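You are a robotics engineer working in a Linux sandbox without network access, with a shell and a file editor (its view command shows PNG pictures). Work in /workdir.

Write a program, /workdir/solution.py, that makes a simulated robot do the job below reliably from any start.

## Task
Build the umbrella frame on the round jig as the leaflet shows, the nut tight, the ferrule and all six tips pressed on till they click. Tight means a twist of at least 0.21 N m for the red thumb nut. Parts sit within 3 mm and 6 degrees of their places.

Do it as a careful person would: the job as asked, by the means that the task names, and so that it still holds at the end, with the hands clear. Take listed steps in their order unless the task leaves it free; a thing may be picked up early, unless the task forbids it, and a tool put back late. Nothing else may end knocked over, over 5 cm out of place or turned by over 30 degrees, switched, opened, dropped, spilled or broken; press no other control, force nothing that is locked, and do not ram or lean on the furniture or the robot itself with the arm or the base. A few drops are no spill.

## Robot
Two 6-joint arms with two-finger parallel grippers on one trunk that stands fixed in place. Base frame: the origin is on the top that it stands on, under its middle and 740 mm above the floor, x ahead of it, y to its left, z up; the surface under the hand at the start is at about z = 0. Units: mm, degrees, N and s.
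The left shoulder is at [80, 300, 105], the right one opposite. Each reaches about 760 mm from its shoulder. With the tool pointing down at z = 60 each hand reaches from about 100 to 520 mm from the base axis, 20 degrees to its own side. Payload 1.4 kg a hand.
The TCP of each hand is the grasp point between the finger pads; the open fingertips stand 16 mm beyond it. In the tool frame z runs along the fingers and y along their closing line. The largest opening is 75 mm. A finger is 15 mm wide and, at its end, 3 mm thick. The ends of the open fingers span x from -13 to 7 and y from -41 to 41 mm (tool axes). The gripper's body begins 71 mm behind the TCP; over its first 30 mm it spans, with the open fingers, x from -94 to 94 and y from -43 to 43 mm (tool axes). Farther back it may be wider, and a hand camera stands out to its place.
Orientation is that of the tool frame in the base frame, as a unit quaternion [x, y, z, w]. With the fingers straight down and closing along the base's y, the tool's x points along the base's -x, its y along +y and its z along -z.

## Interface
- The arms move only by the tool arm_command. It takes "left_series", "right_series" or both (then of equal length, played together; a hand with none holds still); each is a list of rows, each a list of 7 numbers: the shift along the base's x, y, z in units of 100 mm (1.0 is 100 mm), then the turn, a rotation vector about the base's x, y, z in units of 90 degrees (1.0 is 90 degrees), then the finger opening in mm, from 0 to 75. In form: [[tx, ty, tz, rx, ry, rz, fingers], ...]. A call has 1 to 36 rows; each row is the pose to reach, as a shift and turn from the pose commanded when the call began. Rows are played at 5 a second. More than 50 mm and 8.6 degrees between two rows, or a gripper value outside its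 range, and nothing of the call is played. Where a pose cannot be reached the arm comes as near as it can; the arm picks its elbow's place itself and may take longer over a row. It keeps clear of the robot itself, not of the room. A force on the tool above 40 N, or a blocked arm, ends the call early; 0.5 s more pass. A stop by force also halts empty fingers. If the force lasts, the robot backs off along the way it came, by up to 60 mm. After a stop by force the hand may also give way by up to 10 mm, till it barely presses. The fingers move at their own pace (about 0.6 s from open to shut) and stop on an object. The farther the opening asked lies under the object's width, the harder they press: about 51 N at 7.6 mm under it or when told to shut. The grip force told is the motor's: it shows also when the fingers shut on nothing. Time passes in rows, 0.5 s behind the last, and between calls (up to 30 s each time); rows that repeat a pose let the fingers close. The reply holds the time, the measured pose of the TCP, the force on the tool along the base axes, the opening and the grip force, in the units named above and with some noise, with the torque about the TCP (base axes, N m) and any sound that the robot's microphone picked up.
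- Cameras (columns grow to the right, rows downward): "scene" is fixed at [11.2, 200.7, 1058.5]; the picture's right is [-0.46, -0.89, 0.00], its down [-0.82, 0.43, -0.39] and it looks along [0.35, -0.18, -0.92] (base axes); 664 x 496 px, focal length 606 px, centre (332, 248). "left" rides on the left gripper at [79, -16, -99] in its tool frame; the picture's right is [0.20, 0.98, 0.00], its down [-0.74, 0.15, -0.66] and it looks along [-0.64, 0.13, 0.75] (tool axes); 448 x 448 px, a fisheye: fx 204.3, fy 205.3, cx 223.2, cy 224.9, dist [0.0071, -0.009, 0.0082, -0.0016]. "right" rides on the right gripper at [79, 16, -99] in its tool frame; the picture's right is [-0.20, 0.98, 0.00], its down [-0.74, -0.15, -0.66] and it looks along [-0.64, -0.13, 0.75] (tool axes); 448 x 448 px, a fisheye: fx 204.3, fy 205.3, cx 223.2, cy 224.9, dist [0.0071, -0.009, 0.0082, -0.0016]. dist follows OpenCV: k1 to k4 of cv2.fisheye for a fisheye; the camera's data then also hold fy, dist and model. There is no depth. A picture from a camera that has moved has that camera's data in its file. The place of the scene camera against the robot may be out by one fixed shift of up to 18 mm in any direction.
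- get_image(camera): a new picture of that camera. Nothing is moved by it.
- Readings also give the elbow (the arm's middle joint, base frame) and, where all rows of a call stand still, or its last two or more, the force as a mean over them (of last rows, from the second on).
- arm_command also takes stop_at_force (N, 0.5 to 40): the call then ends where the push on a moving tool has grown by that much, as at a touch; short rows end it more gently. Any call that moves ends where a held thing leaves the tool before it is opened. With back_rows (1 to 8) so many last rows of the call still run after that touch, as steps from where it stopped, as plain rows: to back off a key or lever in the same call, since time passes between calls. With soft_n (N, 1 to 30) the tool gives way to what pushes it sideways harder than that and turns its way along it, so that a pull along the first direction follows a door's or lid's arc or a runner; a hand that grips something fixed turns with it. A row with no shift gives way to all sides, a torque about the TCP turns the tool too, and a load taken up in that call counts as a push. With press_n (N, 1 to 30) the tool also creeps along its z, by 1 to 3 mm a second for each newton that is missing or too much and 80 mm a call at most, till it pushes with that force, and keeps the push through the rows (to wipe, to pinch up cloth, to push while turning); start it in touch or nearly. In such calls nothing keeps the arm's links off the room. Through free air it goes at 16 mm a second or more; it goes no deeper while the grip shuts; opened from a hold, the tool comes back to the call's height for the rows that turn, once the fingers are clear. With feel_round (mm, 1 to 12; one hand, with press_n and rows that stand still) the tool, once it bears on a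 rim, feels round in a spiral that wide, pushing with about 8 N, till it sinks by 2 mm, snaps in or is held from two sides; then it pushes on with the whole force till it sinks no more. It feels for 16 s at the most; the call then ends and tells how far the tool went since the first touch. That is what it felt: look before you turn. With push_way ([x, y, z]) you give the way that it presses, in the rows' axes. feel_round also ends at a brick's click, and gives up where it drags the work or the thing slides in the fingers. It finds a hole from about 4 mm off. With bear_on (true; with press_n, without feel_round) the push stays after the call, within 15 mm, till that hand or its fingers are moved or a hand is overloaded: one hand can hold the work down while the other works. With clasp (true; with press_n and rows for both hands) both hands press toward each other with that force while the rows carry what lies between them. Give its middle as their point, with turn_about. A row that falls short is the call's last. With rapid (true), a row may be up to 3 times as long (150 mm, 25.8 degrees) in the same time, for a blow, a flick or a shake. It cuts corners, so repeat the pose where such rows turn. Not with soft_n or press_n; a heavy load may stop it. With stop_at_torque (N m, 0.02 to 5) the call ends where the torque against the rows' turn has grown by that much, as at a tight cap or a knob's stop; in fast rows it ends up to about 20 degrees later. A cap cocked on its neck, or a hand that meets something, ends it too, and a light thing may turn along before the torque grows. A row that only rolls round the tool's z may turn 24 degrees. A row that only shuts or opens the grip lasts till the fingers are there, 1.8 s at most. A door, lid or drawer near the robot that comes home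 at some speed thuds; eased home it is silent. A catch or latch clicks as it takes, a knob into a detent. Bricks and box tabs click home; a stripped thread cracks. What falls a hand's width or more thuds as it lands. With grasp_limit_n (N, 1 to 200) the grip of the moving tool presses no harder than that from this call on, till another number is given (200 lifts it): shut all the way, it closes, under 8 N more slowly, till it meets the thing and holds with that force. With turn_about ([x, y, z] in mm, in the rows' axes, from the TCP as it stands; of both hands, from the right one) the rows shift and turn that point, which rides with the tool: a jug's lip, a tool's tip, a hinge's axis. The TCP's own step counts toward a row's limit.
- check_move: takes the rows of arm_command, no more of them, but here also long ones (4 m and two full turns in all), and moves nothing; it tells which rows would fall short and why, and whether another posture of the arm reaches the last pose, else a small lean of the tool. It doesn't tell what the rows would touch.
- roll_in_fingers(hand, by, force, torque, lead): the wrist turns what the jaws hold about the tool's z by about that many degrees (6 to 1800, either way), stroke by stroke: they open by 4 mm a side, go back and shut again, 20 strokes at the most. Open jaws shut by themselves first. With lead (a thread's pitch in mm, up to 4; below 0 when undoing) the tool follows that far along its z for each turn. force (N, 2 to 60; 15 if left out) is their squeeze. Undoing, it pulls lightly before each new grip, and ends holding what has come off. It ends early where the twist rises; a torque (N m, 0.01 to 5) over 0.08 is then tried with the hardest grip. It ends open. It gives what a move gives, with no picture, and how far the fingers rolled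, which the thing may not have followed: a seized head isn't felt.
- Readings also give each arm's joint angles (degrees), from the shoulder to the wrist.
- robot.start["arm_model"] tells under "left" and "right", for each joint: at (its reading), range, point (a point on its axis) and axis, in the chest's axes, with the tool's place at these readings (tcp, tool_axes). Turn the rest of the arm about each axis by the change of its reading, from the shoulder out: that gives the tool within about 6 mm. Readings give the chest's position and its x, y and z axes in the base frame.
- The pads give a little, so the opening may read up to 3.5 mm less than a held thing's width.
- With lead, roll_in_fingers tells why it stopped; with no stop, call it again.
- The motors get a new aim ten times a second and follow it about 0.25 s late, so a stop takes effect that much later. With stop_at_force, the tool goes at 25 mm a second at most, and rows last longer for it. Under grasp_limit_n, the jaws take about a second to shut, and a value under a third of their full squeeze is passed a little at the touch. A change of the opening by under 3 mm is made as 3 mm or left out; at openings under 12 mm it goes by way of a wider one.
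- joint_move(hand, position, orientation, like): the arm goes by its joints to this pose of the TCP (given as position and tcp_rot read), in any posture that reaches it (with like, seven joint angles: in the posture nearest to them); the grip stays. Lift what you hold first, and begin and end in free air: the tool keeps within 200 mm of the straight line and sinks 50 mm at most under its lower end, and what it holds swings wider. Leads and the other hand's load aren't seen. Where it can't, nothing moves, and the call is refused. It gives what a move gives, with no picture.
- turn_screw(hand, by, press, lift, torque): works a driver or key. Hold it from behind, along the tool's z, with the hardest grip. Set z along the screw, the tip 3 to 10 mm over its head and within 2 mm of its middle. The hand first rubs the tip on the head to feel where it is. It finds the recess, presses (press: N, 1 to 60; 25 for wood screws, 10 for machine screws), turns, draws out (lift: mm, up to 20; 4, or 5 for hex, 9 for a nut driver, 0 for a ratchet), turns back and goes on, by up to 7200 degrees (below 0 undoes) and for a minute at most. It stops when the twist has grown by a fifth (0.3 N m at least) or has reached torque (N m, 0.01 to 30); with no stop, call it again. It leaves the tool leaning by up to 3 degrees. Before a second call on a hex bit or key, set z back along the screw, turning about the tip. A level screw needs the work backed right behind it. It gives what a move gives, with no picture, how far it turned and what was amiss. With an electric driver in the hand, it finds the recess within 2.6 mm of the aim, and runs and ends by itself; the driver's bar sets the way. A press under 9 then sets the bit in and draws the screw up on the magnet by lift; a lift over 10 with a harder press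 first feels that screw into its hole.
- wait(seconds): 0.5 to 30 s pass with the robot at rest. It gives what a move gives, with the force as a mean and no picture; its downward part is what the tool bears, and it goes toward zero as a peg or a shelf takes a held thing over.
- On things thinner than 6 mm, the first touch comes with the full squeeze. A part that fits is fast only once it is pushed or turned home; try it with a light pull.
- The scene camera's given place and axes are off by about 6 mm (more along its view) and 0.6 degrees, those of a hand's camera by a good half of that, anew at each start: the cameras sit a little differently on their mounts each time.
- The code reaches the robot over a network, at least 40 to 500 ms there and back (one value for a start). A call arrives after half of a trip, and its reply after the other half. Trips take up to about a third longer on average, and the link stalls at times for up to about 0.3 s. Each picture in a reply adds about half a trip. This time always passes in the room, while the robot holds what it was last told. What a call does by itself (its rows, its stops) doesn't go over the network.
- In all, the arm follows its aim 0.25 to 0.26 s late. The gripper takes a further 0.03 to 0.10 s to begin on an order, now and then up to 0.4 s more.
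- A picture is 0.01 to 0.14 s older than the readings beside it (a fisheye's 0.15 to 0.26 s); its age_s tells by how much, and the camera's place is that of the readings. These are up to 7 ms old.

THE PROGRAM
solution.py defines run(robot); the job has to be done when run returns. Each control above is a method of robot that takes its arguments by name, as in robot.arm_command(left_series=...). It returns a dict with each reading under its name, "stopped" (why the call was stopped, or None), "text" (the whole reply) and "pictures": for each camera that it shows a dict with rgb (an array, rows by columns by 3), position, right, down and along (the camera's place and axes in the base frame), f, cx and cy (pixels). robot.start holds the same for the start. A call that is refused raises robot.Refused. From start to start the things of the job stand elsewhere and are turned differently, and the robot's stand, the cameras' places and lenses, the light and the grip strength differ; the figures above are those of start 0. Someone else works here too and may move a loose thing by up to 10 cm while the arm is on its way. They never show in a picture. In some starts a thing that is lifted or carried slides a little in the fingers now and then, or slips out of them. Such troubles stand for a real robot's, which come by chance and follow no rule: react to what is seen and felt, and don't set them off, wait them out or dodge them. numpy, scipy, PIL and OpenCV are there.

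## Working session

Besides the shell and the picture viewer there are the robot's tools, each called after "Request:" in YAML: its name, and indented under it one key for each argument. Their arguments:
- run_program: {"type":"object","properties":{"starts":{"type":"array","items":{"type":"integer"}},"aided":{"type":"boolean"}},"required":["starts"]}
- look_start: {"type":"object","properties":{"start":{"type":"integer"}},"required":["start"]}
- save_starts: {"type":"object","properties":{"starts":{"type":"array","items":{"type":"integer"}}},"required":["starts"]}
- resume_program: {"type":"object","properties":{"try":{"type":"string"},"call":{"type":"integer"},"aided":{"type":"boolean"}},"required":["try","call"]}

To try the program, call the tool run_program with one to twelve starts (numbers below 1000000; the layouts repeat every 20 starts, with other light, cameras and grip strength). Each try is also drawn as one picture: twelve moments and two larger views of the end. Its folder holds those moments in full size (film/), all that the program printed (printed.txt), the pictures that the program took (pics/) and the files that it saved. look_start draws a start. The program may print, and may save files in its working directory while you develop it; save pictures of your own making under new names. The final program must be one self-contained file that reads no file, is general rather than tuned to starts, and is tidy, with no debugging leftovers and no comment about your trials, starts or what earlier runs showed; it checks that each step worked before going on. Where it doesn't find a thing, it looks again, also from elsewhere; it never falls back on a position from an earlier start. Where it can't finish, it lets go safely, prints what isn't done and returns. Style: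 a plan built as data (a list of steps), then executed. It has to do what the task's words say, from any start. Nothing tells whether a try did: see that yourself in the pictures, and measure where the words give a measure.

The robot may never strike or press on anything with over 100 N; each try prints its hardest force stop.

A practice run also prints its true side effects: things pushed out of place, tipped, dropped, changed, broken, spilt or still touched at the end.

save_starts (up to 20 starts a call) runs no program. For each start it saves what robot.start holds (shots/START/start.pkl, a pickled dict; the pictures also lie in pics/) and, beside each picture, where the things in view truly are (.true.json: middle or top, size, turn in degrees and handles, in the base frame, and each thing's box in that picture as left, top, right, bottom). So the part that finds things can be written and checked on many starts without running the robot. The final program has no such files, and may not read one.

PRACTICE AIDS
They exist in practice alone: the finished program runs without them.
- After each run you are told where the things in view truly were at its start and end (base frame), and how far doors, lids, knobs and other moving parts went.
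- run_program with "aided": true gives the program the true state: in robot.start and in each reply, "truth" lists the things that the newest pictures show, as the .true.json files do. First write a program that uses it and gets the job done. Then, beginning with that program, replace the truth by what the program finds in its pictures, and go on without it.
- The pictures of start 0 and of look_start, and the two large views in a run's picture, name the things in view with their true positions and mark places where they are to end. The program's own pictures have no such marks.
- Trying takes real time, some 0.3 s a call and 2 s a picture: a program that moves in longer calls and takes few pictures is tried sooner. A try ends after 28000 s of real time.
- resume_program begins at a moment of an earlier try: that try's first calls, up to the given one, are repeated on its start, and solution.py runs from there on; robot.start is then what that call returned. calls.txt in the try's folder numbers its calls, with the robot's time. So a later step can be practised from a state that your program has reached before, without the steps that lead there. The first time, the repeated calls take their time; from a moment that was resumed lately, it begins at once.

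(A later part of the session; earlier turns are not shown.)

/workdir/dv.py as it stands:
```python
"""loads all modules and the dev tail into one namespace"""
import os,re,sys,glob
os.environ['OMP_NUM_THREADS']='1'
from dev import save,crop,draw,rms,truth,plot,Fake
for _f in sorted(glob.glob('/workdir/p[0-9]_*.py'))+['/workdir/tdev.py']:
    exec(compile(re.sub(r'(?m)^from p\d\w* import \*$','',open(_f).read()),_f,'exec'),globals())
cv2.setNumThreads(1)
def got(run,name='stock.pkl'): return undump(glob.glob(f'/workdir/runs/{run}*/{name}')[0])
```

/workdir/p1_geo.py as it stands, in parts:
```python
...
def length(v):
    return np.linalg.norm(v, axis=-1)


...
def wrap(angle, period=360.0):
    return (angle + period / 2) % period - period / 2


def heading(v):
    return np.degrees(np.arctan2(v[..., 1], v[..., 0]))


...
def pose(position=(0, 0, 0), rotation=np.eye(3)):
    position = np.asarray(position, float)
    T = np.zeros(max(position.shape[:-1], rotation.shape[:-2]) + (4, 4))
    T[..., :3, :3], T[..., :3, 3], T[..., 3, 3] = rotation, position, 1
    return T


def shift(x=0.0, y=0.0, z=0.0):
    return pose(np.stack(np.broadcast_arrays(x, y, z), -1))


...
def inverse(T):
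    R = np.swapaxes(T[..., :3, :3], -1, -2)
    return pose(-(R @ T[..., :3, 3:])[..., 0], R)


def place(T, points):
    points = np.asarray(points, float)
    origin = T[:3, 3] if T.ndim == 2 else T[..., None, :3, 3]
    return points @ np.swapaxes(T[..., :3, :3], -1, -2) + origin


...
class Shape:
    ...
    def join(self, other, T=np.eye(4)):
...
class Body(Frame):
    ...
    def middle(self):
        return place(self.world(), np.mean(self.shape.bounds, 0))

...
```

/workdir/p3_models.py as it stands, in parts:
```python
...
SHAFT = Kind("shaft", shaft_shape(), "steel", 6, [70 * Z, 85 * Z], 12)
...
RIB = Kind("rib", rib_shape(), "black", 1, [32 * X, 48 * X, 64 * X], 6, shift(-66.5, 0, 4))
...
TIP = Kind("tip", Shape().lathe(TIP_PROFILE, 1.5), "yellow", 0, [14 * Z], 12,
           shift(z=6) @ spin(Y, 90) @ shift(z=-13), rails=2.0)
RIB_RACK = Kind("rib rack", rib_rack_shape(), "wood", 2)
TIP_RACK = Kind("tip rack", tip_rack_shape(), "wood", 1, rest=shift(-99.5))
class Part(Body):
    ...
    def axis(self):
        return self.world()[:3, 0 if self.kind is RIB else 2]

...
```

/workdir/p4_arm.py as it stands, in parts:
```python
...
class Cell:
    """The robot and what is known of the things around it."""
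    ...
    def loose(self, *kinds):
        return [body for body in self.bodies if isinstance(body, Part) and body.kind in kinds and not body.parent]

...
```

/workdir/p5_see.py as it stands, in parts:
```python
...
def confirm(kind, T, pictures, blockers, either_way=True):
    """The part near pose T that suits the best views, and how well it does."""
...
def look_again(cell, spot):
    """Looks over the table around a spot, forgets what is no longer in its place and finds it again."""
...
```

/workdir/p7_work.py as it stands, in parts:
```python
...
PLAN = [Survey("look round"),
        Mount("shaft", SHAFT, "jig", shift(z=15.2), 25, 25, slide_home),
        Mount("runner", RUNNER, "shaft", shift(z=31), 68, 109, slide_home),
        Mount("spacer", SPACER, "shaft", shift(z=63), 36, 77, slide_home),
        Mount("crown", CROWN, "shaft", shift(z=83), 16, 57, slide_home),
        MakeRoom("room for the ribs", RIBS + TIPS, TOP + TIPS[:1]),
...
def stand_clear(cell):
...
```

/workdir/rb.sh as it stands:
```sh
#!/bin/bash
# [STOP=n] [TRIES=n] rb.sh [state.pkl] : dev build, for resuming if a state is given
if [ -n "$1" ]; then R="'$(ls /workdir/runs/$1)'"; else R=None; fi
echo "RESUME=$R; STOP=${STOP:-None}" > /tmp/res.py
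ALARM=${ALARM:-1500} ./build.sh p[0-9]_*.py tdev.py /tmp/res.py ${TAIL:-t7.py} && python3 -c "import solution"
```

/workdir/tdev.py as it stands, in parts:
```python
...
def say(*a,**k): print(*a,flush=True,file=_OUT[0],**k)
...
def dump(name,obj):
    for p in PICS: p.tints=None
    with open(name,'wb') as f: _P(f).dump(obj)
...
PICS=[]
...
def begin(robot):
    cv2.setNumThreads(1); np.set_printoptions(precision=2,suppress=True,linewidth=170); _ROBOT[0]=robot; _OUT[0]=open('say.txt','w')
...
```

View /workdir/v/a.png

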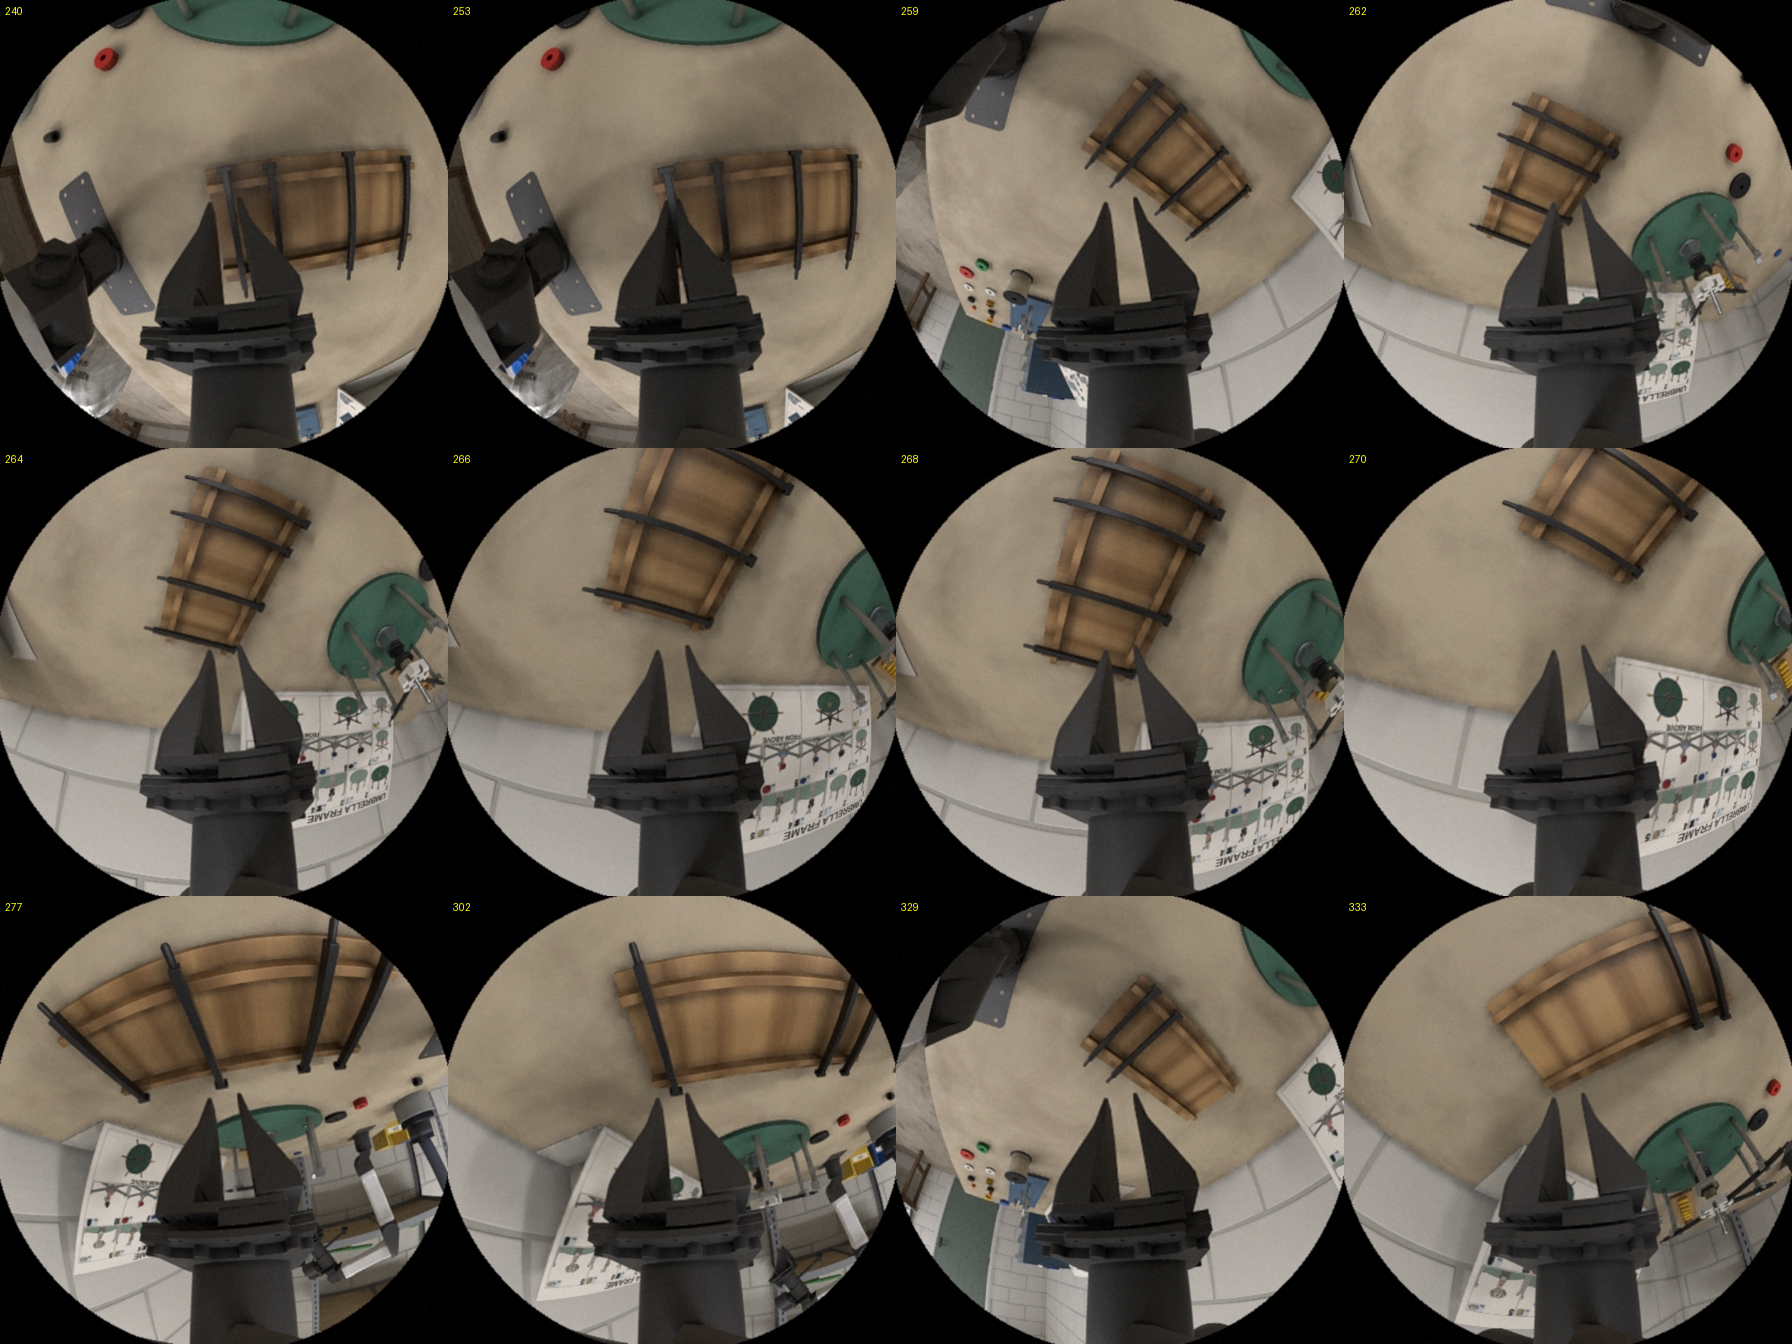

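```bash
cd /workdir && cat > t12.py <<'E'
def trouble(cell,step,e): say('SETBACK',step.name,CALLS[0],e)
def finished(cell,step): pass
def show(cell,kinds,ref=None):
    out=[]
    for b in cell.loose(*kinds):
        m=b.middle(); out.append((b.kind,m,heading(b.axis() if b.kind in (RIB,TIP) else b.pose[:,0])))
        if ref:
            r=min((e for e in ref if e[0] is b.kind),key=lambda e:length(e[1]-m)); say('   ',b.kind.name,(m-r[1]).round(1),'%.1f'%wrap(out[-1][2]-r[2]),'z %.1f'%m[2])
    return out
def run(robot):
    begin(robot); cell=Cell(robot)
    try:
        PLAN[0].run(cell); cell.pictures=[]
        dump('lookround.pkl',dict(cell=cell,calls=CALLS[0]))
        for rack,kinds in ((RIB_RACK,(RIB_RACK,RIB)),(TIP_RACK,(TIP_RACK,TIP,SHAFT))):
            ref=show(cell,kinds); c=CALLS[0]
            try: look_again(cell,cell.loose(kinds[1])[0].middle())
            except Setback as e: say('SETBACK',e)
            say(rack.name,'calls',c,CALLS[0]); show(cell,kinds,ref)
        stand_clear(cell)
    finally: dump('pics.pkl',PICS)
E
TAIL=t12.py ./rb.sh; sed -n '/^def chart/,/^def find_on_top/p' p5_see.py
```

```text
def chart(pictures, colour, low, high, step, height, blockers):
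    """A map of a colour on a level plane: the sums over the pictures of its share times weight, and of the weight."""
    points, coarse = grid(low, high, step, height), grid(np.add(low, step), np.add(high, step), 3 * step, height)
    total, weights = np.zeros((2,) + points.shape[:2], np.float32)
    for picture in pictures:
        weight = view_quality(picture, coarse, blockers).repeat(3, 0).repeat(3, 1)[:len(points), :points.shape[1]] ** 2
        pixels = np.zeros(points.shape[:2] + (2,), np.float32)
        pixels[weight > 0] = picture.project(points[weight > 0])
        total += weight * cv2.remap(tinted(picture, colour), pixels[..., 0], pixels[..., 1], cv2.INTER_LINEAR)
        weights += weight
    return total, weights


def footprint(shape, T, bore, step):
    """Masks of a shape from above and of the ground around it."""
    half = int(length(place(T, shape.points)[:, :2]).max() / step + 9 / step) + 2
    cells = grid([-half * step] * 2, [(half + 0.5) * step] * 2, step, -50)
    gaps = np.full(cells.shape[:2], np.inf)
    for points in shape.corners:
        edges = ConvexHull(place(T, points)[:, :2]).equations
        gaps = np.minimum(gaps, (cells[..., :2] @ edges[:, :2].T + edges[:, 2]).max(2))
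    hole = length(cells[..., :2]) < bore
    return ((gaps < 0) & ~hole).astype(np.float32), ((gaps > 1.5) & (gaps < 8) | hole).astype(np.float32)


def suspects(kind, rest, pictures, low, high, floor, blockers, yaws=None):
    """Poses at which the colours suggest a thing of this kind, each with its score, the likeliest first."""
    extent = place(rest, kind.shape.points)
    size = np.ptp(extent, axis=0)
    step = 4.0 if size[:2].min() > 55 else 2.0
    height = floor + size[2] * (0.95 if kind.bore else 0.6 if step < 4 else 0.4)
    area = np.subtract(low, size[0] / 2 + 10), np.add(high, size[0] / 2 + 10)
    total, weights = chart(pictures, kind.colour, *area, step, height, blockers)
    upright = abs(rest[2, 2]) > 0.9
    if upright and not kind.fold:
        yaws = [0]
    else:
        yaws = np.arange(*(yaws or (0, 360 / kind.fold if upright else 360)), min(20, 600 / size[0]))
    scores = []
    for yaw in yaws:
        means = [cv2.filter2D(total, -1, mask, borderType=cv2.BORDER_CONSTANT)
                 / (cv2.filter2D(weights, -1, mask, borderType=cv2.BORDER_CONSTANT) + 0.004 * mask.sum())
                 for mask in footprint(kind.shape, spin(Z, yaw) @ rest, kind.bore, step)]
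        scores.append(means[0] - means[1])
    best, score, places = np.argmax(scores, 0), np.max(scores, 0), grid(*area, step, floor)
    likely = (score > 0.15) & ((places[..., :2] >= low) & (places[..., :2] <= high)).all(2)
    best, score, places = best[likely], score[likely], places[likely]
    for body in blockers:
        probes = place(inverse(body.world()), places + 3 * Z)
        score[body.shape.distance(probes, np.zeros(len(probes)), 10) < 1.5] = 0
    while score.any():
        i = score.argmax()
        yield score[i], pose(places[i]) @ spin(Z, yaws[best[i]]) @ rest
        along = abs((places - places[i]) @ spin(Z, yaws[best[i]])[:3, :2])
        score[(along < size[:2] * 0.7 + 4).all(1)] = 0


def fit_on_top(part, picture, blockers, spread=(4, 4, 0.7, 0.3, 0.3, 8)):
    """Fits a thing that rests on a level top to one picture. Returns how well it matches."""
    stance = Frame(pose(part.middle()))
    part.hang(stance)
    sight = Sight(picture, part, [*picture.robot, *blockers])
    fit([sight], {stance: spread}, (6, 4, 2, 2))
    part.hang(None)
    return sight.match


AROUND = sorted(itertools.product(range(-12, 13, 6), repeat=2), key=length)


def find_on_top(part, picture, blockers):
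```

Request:
run_program:
  starts: [139,119,99,131]

```text
start 139: the program ran to its end; ended at 195 s after 82 calls; force stops 0; side effects: none; picture: runs/059_start139/film.png
truly, at the start (base frame, mm): umbrella shaft middle [465.0, 302.0, 81.0], turned -100.0 degrees; black runner middle [292.0, 207.0, 16.0], turned 19.0 degrees; cream spacer middle [210.0, 124.0, 10.0], turned -68.0 degrees; white crown middle [231.0, 335.0, 8.0], turned 16.0 degrees; black rib middle [232.0, -333.0, 20.0], turned 78.0 degrees; black rib middle [268.0, -344.0, 20.0], turned 78.0 degrees; black rib middle [305.0, -354.0, 20.0], turned 78.0 degrees; black rib middle [343.0, -356.0, 20.0], turned 78.0 degrees; black rib middle [380.0, -367.0, 20.0], turned 78.0 degrees; black rib middle [417.0, -377.0, 20.0], turned 78.0 degrees; black cover middle [210.0, -28.0, 4.0], turned -3.0 degrees; blue washer middle [306.0, 370.0, 4.0], turned -37.0 degrees; yellow tip middle [459.0, 257.0, 16.0], turned -100.0 degrees; yellow tip middle [453.0, 225.0, 16.0], turned -100.0 degrees; yellow tip middle [448.0, 192.0, 16.0], turned -100.0 degrees; yellow tip middle [442.0, 160.0, 16.0], turned -100.0 degrees
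truly, at the end (base frame, mm): umbrella shaft middle [465.0, 302.0, 81.0], turned -100.0 degrees; black runner middle [292.0, 207.0, 16.0], turned 19.0 degrees; cream spacer middle [210.0, 124.0, 10.0], turned -68.0 degrees; white crown middle [231.0, 335.0, 8.0], turned 16.0 degrees; black rib middle [232.0, -333.0, 20.0], turned 78.0 degrees; black rib middle [268.0, -344.0, 20.0], turned 78.0 degrees; black rib middle [305.0, -354.0, 20.0], turned 78.0 degrees; black rib middle [343.0, -356.0, 20.0], turned 78.0 degrees; black rib middle [380.0, -367.0, 20.0], turned 78.0 degrees; black rib middle [417.0, -377.0, 20.0], turned 78.0 degrees; black cover middle [210.0, -28.0, 4.0], turned -3.0 degrees; blue washer middle [306.0, 370.0, 4.0], turned -37.0 degrees; yellow tip middle [459.0, 257.0, 16.0], turned -100.0 degrees; yellow tip middle [453.0, 225.0, 16.0], turned -100.0 degrees; yellow tip middle [448.0, 192.0, 16.0], turned -100.0 degrees; yellow tip middle [442.0, 160.0, 16.0], turned -100.0 degrees

start 119: the program ran to its end; ended at 135 s after 64 calls; force stops 0; side effects: none; picture: runs/059_start119/film.png
truly, at the start (base frame, mm): umbrella shaft middle [465.0, 302.0, 81.0], turned -100.0 degrees; black runner middle [292.0, 207.0, 16.0], turned 19.0 degrees; cream spacer middle [210.0, 124.0, 10.0], turned -68.0 degrees; white crown middle [231.0, 335.0, 8.0], turned 16.0 degrees; black rib middle [232.0, -333.0, 20.0], turned 78.0 degrees; black rib middle [268.0, -344.0, 20.0], turned 78.0 degrees; black rib middle [305.0, -354.0, 20.0], turned 78.0 degrees; black rib middle [343.0, -356.0, 20.0], turned 78.0 degrees; black rib middle [380.0, -367.0, 20.0], turned 78.0 degrees; black rib middle [417.0, -377.0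, 20.0], turned 78.0 degrees; black cover middle [210.0, -28.0, 4.0], turned -3.0 degrees; blue washer middle [306.0, 370.0, 4.0], turned -37.0 degrees; yellow tip middle [459.0, 257.0, 16.0], turned -100.0 degrees; yellow tip middle [453.0, 225.0, 16.0], turned -100.0 degrees; yellow tip middle [448.0, 192.0, 16.0], turned -100.0 degrees; yellow tip middle [442.0, 160.0, 16.0], turned -100.0 degrees
truly, at the end (base frame, mm): umbrella shaft middle [465.0, 302.0, 81.0], turned -100.0 degrees; black runner middle [292.0, 207.0, 16.0], turned 19.0 degrees; cream spacer middle [210.0, 124.0, 10.0], turned -68.0 degrees; white crown middle [231.0, 335.0, 8.0], turned 16.0 degrees; black rib middle [232.0, -333.0, 20.0], turned 78.0 degrees; black rib middle [268.0, -344.0, 20.0], turned 78.0 degrees; black rib middle [305.0, -354.0, 20.0], turned 78.0 degrees; black rib middle [343.0, -356.0, 20.0], turned 78.0 degrees; black rib middle [380.0, -367.0, 20.0], turned 78.0 degrees; black rib middle [417.0, -377.0, 20.0], turned 78.0 degrees; black cover middle [210.0, -28.0, 4.0], turned -3.0 degrees; blue washer middle [306.0, 370.0, 4.0], turned -37.0 degrees; yellow tip middle [459.0, 257.0, 16.0], turned -100.0 degrees; yellow tip middle [453.0, 225.0, 16.0], turned -100.0 degrees; yellow tip middle [448.0, 192.0, 16.0], turned -100.0 degrees; yellow tip middle [442.0, 160.0, 16.0], turned -100.0 degrees

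start 99: the program ran to its end; ended at 147 s after 70 calls; force stops 0; side effects: none; picture: runs/059_start99/film.png
truly, at the start (base frame, mm): umbrella shaft middle [465.0, 302.0, 81.0], turned -100.0 degrees; black runner middle [292.0, 207.0, 16.0], turned 19.0 degrees; cream spacer middle [210.0, 124.0, 10.0], turned -68.0 degrees; white crown middle [231.0, 335.0, 8.0], turned 16.0 degrees; black rib middle [232.0, -333.0, 20.0], turned 78.0 degrees; black rib middle [268.0, -344.0, 20.0], turned 78.0 degrees; black rib middle [305.0, -354.0, 20.0], turned 78.0 degrees; black rib middle [343.0, -356.0, 20.0], turned 78.0 degrees; black rib middle [380.0, -367.0, 20.0], turned 78.0 degrees; black rib middle [417.0, -377.0, 20.0], turned 78.0 degrees; black cover middle [210.0, -28.0, 4.0], turned -3.0 degrees; blue washer middle [306.0, 370.0, 4.0], turned -37.0 degrees; yellow tip middle [459.0, 257.0, 16.0], turned -100.0 degrees; yellow tip middle [453.0, 225.0, 16.0], turned -100.0 degrees; yellow tip middle [448.0, 192.0, 16.0], turned -100.0 degrees; yellow tip middle [442.0, 160.0, 16.0], turned -100.0 degrees
truly, at the end (base frame, mm): umbrella shaft middle [465.0, 302.0, 81.0], turned -100.0 degrees; black runner middle [292.0, 207.0, 16.0], turned 19.0 degrees; cream spacer middle [210.0, 124.0, 10.0], turned -68.0 degrees; white crown middle [231.0, 335.0, 8.0], turned 16.0 degrees; black rib middle [232.0, -333.0, 20.0], turned 78.0 degrees; black rib middle [268.0, -344.0, 20.0], turned 78.0 degrees; black rib middle [305.0, -354.0, 20.0], turned 78.0 degrees; black rib middle [343.0, -356.0, 20.0], turned 78.0 degrees; black rib middle [380.0, -367.0, 20.0], turned 78.0 degrees; black rib middle [417.0, -377.0,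 20.0], turned 78.0 degrees; black cover middle [210.0, -28.0, 4.0], turned -3.0 degrees; blue washer middle [306.0, 370.0, 4.0], turned -37.0 degrees; yellow tip middle [459.0, 257.0, 16.0], turned -100.0 degrees; yellow tip middle [453.0, 225.0, 16.0], turned -100.0 degrees; yellow tip middle [448.0, 192.0, 16.0], turned -100.0 degrees; yellow tip middle [442.0, 160.0, 16.0], turned -100.0 degrees

start 131: the program ran to its end; ended at 136 s after 74 calls; force stops 0; side effects: none; picture: runs/059_start131/film.png
truly, at the start (base frame, mm): umbrella shaft middle [361.0, 350.0, 81.0], turned -85.0 degrees; black runner middle [463.0, -9.0, 16.0], turned -24.0 degrees; cream spacer middle [386.0, 51.0, 10.0], turned 24.0 degrees; white crown middle [462.0, 110.0, 8.0], turned -2.0 degrees; black rib middle [283.0, -338.0, 20.0], turned 85.0 degrees; black rib middle [321.0, -344.0, 20.0], turned 85.0 degrees; black rib middle [359.0, -351.0, 20.0], turned 85.0 degrees; black rib middle [397.0, -348.0, 20.0], turned 85.0 degrees; black rib middle [434.0, -354.0, 20.0], turned 85.0 degrees; black rib middle [472.0, -361.0, 20.0], turned 85.0 degrees; black cover middle [139.0, -137.0, 4.0], turned 157.0 degrees; blue washer middle [286.0, 203.0, 4.0], turned -28.0 degrees; yellow tip middle [366.0, 305.0, 16.0], turned -85.0 degrees; yellow tip middle [369.0, 272.0, 16.0], turned -85.0 degrees; yellow tip middle [372.0, 239.0, 16.0], turned -85.0 degrees; yellow tip middle [374.0, 206.0, 16.0], turned -85.0 degrees
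truly, at the end (base frame, mm): umbrella shaft middle [361.0, 350.0, 81.0], turned -85.0 degrees; black runner middle [463.0, -9.0, 16.0], turned -24.0 degrees; cream spacer middle [386.0, 51.0, 10.0], turned 24.0 degrees; white crown middle [462.0, 110.0, 8.0], turned -2.0 degrees; black rib middle [283.0, -338.0, 20.0], turned 85.0 degrees; black rib middle [321.0, -344.0, 20.0], turned 85.0 degrees; black rib middle [359.0, -351.0, 20.0], turned 85.0 degrees; black rib middle [397.0, -348.0, 20.0], turned 85.0 degrees; black rib middle [434.0, -354.0, 20.0], turned 85.0 degrees; black rib middle [472.0, -361.0, 20.0], turned 85.0 degrees; black cover middle [139.0, -137.0, 4.0], turned 157.0 degrees; blue washer middle [286.0, 203.0, 4.0], turned -28.0 degrees; yellow tip middle [366.0, 305.0, 16.0], turned -85.0 degrees; yellow tip middle [369.0, 272.0, 16.0], turned -85.0 degrees; yellow tip middle [372.0, 239.0, 16.0], turned -85.0 degrees; yellow tip middle [374.0, 206.0, 16.0], turned -85.0 degrees
```

```bash
cd /workdir && for r in runs/059_*; do echo == $r; cut -c1-130 $r/say.txt; done | head -90
```

```text
== runs/059_start119
rib rack calls 50 56
    rib rack [22.4 -2.3 -0. ] 0.5 z 8.1
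    rib [2.4 1.6 0.2] 0.6 z 20.0
    rib [ 1.9  1.8 -0.1] -0.1 z 20.1
    rib [ 2.2  1.1 -0.2] 0.3 z 20.0
    rib [2.1 1.4 0.3] 0.8 z 20.1
    rib [ 1.9  1.9 -0.2] -0.0 z 19.9
    rib [2.4 2.1 0.1] 0.7 z 20.0
tip rack calls 56 63
    tip rack [-0.8 -0.5  0.3] -0.2 z 14.1
    shaft [ 0.2  0.9 -0.1] -0.5 z 79.9
    tip [-0.1 -0.8 -0. ] 0.5 z 15.9
    tip [-0.5 -1.1 -0. ] -2.7 z 15.9
    tip [ 1.   1.9 -0.1] 1.2 z 15.9
    tip [-0.3 -1.2 -0.1] -1.8 z 15.9
    tip [-0.1 -0.4  0. ] 3.2 z 16.0
    tip [2.  1.4 0. ] -1.5 z 16.0
== runs/059_start131
rib rack calls 53 66
    rib rack [-97.7  16.1   0.9] 0.3 z 7.9
    rib [ 0.3  0.4 -0.2] 0.3 z 19.7
    rib [ 0.   0.4 -0.1] 0.4 z 19.8
    rib [-0.3 -0.  -0. ] 0.3 z 19.8
    rib [-2.4  1.6 -0.4] 0.3 z 19.4
    rib [-10.9  -6.7   0.2] 11.4 z 20.1
    rib [  7.5  -1.7 -15.7] 0.2 z 4.1
tip rack calls 66 73
    tip rack [0.5 0.3 0. ] 0.3 z 13.6
    shaft [ 1.1  1.8 -0. ] 0.1 z 79.7
    tip [ 1.3  2.5 -0.1] 4.3 z 15.8
    tip [2.8 0.9 0. ] -1.3 z 15.9
    tip [-3.4 -2.1 -0.1] -2.4 z 15.8
    tip [ 2.9 -0.5 -0.1] -2.2 z 15.9
    tip [-3.6 -3.  -0.3] -1.9 z 15.9
    tip [ 0.4  0.3 -0.1] 0.6 z 15.9
== runs/059_start139
rib rack calls 50 74
    rib rack [-92.2  18.4   0.3] 0.4 z 8.1
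    rib [0.3 1.2 0.2] 0.7 z 19.9
    rib [ 1.1  1.7 -0.2] 0.2 z 19.8
    rib [ 0.7  1.4 -0.1] 0.3 z 19.9
    rib [ 0.5  1.4 -0.2] 0.1 z 19.9
    rib [ 11.9  -2.1 -15.6] 0.7 z 4.1
    rib [ 11.8  10.5 -15.6] -179.7 z 4.0
tip rack calls 74 81
    tip rack [ 0.1 -0.2  0.5] 0.2 z 14.3
    shaft [-0.6  0.4  0.8] 0.2 z 80.1
    tip [ 0.6  0.8 -0.1] 1.6 z 15.9
    tip [ 0.5  0.5 -0. ] 0.5 z 15.9
    tip [ 0.7  0.6 -0. ] 1.2 z 15.9
    tip [0.7 0.8 0. ] -0.4 z 16.0
    tip [-0.1 -1.8 -0.1] -0.7 z 15.9
    tip [ 0.2 -0.7  0. ] 3.5 z 16.0
== runs/059_start99
rib rack calls 50 62
    rib rack [22.8 -4.3 -0. ] 0.5 z 7.8
    rib [ 0.8  2.  -0.2] -0.0 z 19.8
    rib [ 0.3 -0.   0.1] 0.4 z 19.9
    rib [0.2 0.6 0.1] 0.5 z 19.9
    rib [-0.5 -1.2  0.3] 0.1 z 20.0
    rib [ 2.2  0.9 -0.2] 0.2 z 19.7
    rib [ -5.4   7.9 -15.9] 1.8 z 4.1
tip rack calls 62 69
    tip rack [0.4 1.3 0.3] 0.7 z 14.2
    shaft [-1.1  0.6  0.5] 0.2 z 80.1
    tip [-0.2 -1.6 -0.1] -0.1 z 15.9
    tip [-1.4 -1.5  0. ] 0.4 z 16.0
    tip [ 0.3 -1.4 -0.1] 0.6 z 15.9
    tip [ 0.5 -0.2  0. ] 1.0 z 16.0
    tip [ 0.  -0.7 -0. ] 1.3 z 15.9
    tip [ 0.2  0.8 -0.1] -0.7 z 15.9
```

```bash
cd /workdir && cat > q53.py <<'E'
from dv import *
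import glob
out=[]
for f in sorted(glob.glob('runs/05[2459]_*/lookround.pkl')):
    run=f.split('/')[1]
    try: cell=got(run,'lookround.pkl')['cell']
    except Exception as e: print(run,e); continue
    rack,=cell.loose(RIB_RACK); m=np.mean([b.middle() for b in cell.loose(RIB)],0)
    tr,=cell.loose(TIP_RACK); t=np.mean([b.middle() for b in cell.loose(TIP)],0)
    out.append('%s %.0f/%.0f'%(run[9:],place(inverse(rack.pose),m)[0],place(inverse(tr.pose),t)[0]))
print(', '.join(out))
for run in '059_start139','059_start131','059_start119','059_start99':
    cell=got(run,'lookround.pkl')['cell']; c0=got(run,'lookround.pkl')['calls']
    P=[p for p in got(run,'pics.pkl') if p.call>c0][:3]
    rack,=cell.loose(RIB_RACK); others=[b for b in cell.bodies if getattr(b,'kind',None) not in (RIB,RIB_RACK)]
    t=time.time()
    print(run,' '.join('%d:%d'%(a,100*confirm(RIB_RACK,rack.pose@shift(a),P,others,False)[0]) for a in range(-104,105,8)),'%.1fs'%(time.time()-t))
E
python3 q53.py; sed -n 1,93p p2_fit.py; sed -n 1,52p p5_see.py
```

```text
103 0/126, 112 3/127, 113 0/126, 114 0/127, 115 1/127, 116 -0/127, 117 -1/126, 118 8/127, 119 1/129, 120 1/126, 121 -0/126, 122 0/127, 123 0/128, 124 -0/128, 125 7/128, 126 0/128, 127 -0/127, 128 0/127, 129 -1/128, 130 1/127, 153 1/125, 173 0/127, 233 1/125, 333 2/125, 113 0/126, 123 -0/127, 124 -1/128, 127 -0/126, 153 1/126, 173 1/128, 233 1/127, 333 1/127, 119 1/128, 131 -2/126, 139 1/127, 99 1/125
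059_start139 -104:57 -96:61 -88:59 -80:60 -72:55 -64:58 -56:67 -48:67 -40:64 -32:64 -24:68 -16:72 -8:71 0:83 8:82 16:71 24:68 32:65 40:60 48:54 56:58 64:57 72:58 80:49 88:41 96:47 104:48 1.2s
059_start131 -104:73 -96:73 -88:72 -80:66 -72:64 -64:74 -56:75 -48:71 -40:66 -32:70 -24:74 -16:72 -8:72 0:81 8:72 16:74 24:67 32:59 40:60 48:63 56:64 64:62 72:61 80:53 88:62 96:62 104:56 1.3s
059_start119 -104:47 -96:54 -88:53 -80:54 -72:49 -64:51 -56:61 -48:61 -40:62 -32:66 -24:69 -16:72 -8:73 0:85 8:85 16:75 24:74 32:74 40:63 48:62 56:60 64:64 72:57 80:53 88:48 96:45 104:49 1.1s
059_start99 -104:65 -96:65 -88:76 -80:67 -72:64 -64:76 -56:77 -48:71 -40:70 -32:72 -24:79 -16:79 -8:76 0:83 8:82 16:69 24:69 32:61 40:58 48:56 56:59 64:56 72:51 80:49 88:48 96:48 104:46 1.2s
from p1_geo import *


# ---------------------------------------------------------------- fitting shapes to pictures

class Sight:
    """The edges of one body in one picture; `blockers` are the bodies that may hide it."""

    STEP, GAMMA = 0.5, 1.8

    def __init__(self, picture, body, blockers=()):
        self.picture, self.body = picture, body
        eye = picture.world()[:3, 3]
        line = body.middle() - eye
        self.blockers = []
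        for blocker in blockers:
            off = blocker.middle() - eye
            share = np.clip(off @ line / (line @ line), 0, 1)
            if blocker is not body and length(off - share * line) < blocker.radius + body.radius + 5:
                self.blockers.append(blocker)
        self.frames = set(picture.chain()) ^ set(body.chain())

    def locate(self, changes):
        return inverse(self.picture.world(changes)) @ self.body.world(changes)

    def select(self, changes):
        """Picks the edge samples that should show, with their pixels and the directions across them."""
        T, picture, shape = self.locate(changes), self.picture, self.body.shape
        eye = inverse(T)[:3, 3]
        points, tangents, outward, shows = shape.samples(eye)
        index = np.flatnonzero(shows & picture.inside(picture.pixels(place(T, points))))
        index = index[~shape.hides(eye, points[index])]
        for blocker in self.blockers:
            to_blocker = inverse(blocker.world(changes)) @ self.body.world(changes)
            index = index[~blocker.shape.hides(place(to_blocker, eye), place(to_blocker, points[index]), 0.6)]
        self.points = points[index]
        self.pixels = picture.pixels(place(T, self.points))
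        run = picture.pixels(place(T, self.points + 0.1 * tangents[index])) - self.pixels
        away = picture.pixels(place(T, self.points + 0.1 * outward[index])) - self.pixels
        self.normals = unit(run[:, ::-1] * [1, -1])
        self.normals[(away * self.normals).sum(1) < 0] *= -1
        self.on_outline = outward[index].any(1)
        return len(index)

    def search(self, changes, reach):
        """Finds the three likeliest edges across each sample, within `reach` pixels."""
        if not self.select(changes):
            self.found = self.strength = np.zeros((0, 3))
            return
        steps = np.arange(-reach - 1.5, reach + 1.6, self.STEP)
        line = self.pixels[:, None] + steps[:, None] * self.normals[:, None]
        beside = self.normals[:, None, ::-1] * [1, -1]
        strips = self.picture.read(np.concatenate([line - beside, line, line + beside]), cv2.INTER_CUBIC)
        profile = np.maximum(strips.reshape(3, *line.shape[:2], 3).mean(0), 0)
        light = profile ** self.GAMMA
        slope = (light[:, 4:] + light[:, 3:-1] - light[:, 1:-3] - light[:, :-4]) / 3
        level = profile[:, 3:-3].mean(2)
        slope = np.sqrt((slope ** 2).sum(2) + 3 * ((slope - slope.mean(2, keepdims=True)) ** 2).sum(2))
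        before, here, after = slope[:, :-2], slope[:, 1:-1], slope[:, 2:]
        strength = np.where((here >= before) & (here > after), here, 0)
        strength /= self.GAMMA * (level + 3) ** (self.GAMMA - 1) * (level + 40)
        offset = steps[3:-3] + self.STEP * 0.5 * (before - after) / np.minimum(before - 2 * here + after, -1e-6)
        best = np.argsort(-strength, 1)[:, :3]
        self.found = np.take_along_axis(offset, best, 1)
        strength = np.take_along_axis(strength, best, 1)
        self.strength = np.clip((strength - 0.035) / 0.1, 0, 1) * np.sqrt(strength / (strength[:, :1] + 1e-9))

    def offsets(self, changes):
        moved = self.picture.pixels(place(self.locate(changes), self.points)) - self.pixels
        return (moved * self.normals).sum(1)

    def information(self):
        """How sharply the edges that should show pin the body down, along its own axes."""
        self.select({})
        slopes = np.array([self.offsets({self.body: pose(0.1 * axis)}) for axis in (X, Y, Z)]) / 0.1
        return slopes @ slopes.T

    def misses(self, offsets, scale):
        """Distance of each sample from its likeliest edge, and the trust in that edge."""
        miss = offsets[:, None] - self.found
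        trust = self.strength / (1 + (miss / scale) ** 2) ** 2
        best = trust.argmax(1)[:, None]
        self.miss = np.take_along_axis(miss, best, 1)[:, 0]
        self.trust = np.take_along_axis(trust, best, 1)[:, 0]
        return self.miss, self.trust

    @property
    def match(self):
        """The share of the expected edges that were found in place; the outline counts most."""
        weights = np.where(self.on_outline, 1.0, 0.3)
        return float(weights[self.trust > 0.12].sum() / max(weights.sum(), 8))


from p4_arm import *


# ---------------------------------------------------------------- finding things

# Lowest and highest brightness, redness and blueness against the table (logarithms), and the softness of these bounds.
COLOURS = {"black": [(-9, -0.22, 0.03), (-0.7, 0.02, 0.35), (0.3, 0.1, 0.12)],
           "blue": [(-9, -9, 0.4), (9, -0.25, 9), (1, 0.15, 0.2)],
           "cream": [(0.4, -0.12, -0.3), (9, 0.04, -0.06), (0.8, 0.1, 0.15)],
           "green": [(-9, -9, -0.15), (9, -0.25, 0.2), (1, 0.12, 0.1)],
           "red": [(-9, 0.55, -0.3), (9, 9, 0.3), (1, 0.25, 0.2)],
           "white": [(0.25, -0.2, 0.1), (9, 0, 0.3), (0.5, 0.1, 0.1)],
           "wood": [(-1.5, 0.1, -0.45), (0.1, 0.3, -0.13), (0.2, 0.1, 0.12)],
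           "yellow": [(-9, -0.1, -9), (9, 0.35, -0.7), (1, 0.15, 0.3)]}


def grid(low, high, step, height=0.0):
    x, y = np.meshgrid(*(np.arange(a, b, step) for a, b in zip(low, high)), indexing="ij")
    return np.stack([x, y, np.full_like(x, height, float)], -1)


def view_quality(picture, points, blockers=()):
    """How well the picture shows these points; zero where it does not."""
    eye = picture.world()[:3, 3]
    far = length(points - eye)
    steep = (eye[2] - points[..., 2]) / far
    seen = picture.inside(picture.project(points), 4) & (steep > 0.3) & (far < 520)
    for body in [*picture.robot, *blockers]:
        seen[seen] = ~body.hides(eye, points[seen], 2.5)
    return seen * (steep * 200 / np.maximum(far, 150)) ** 2


def tinted(picture, colour):
    """For each pixel, how much it has that colour."""
    if picture.tints is None:
        points = grid((0, -560), (700, 560), 14)
        weights = view_quality(picture, points)
        logs = np.log(picture.rgb.astype(np.float32) + 4)
        tints = np.stack([logs.mean(2), logs[..., 0] - logs[..., 1], logs[..., 2] - logs[..., 1]], -1)
        u, v = picture.project(points[weights > 0]).astype(int).T
        picture.tints = tints - np.median(tints[v, u] if len(u) > 20 else tints.reshape(-1, 3), 0)
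    low, high, soft = np.array(COLOURS[colour], np.float32)
    return np.clip(1 - np.maximum(low - picture.tints, picture.tints - high) / soft, 0, 1).prod(2)


def chart(pictures, colour, low, high, step, height, blockers):
    """A map of a colour on a level plane: the sums over the pictures of its share times weight, and of the weight."""
    points, coarse = grid(low, high, step, height), grid(np.add(low, step), np.add(high, step), 3 * step, height)
    total, weights = np.zeros((2,) + points.shape[:2], np.float32)
    for picture in pictures:
        weight = view_quality(picture, coarse, blockers).repeat(3, 0).repeat(3, 1)[:len(points), :points.shape[1]] ** 2
        pixels = np.zeros(points.shape[:2] + (2,), np.float32)
```

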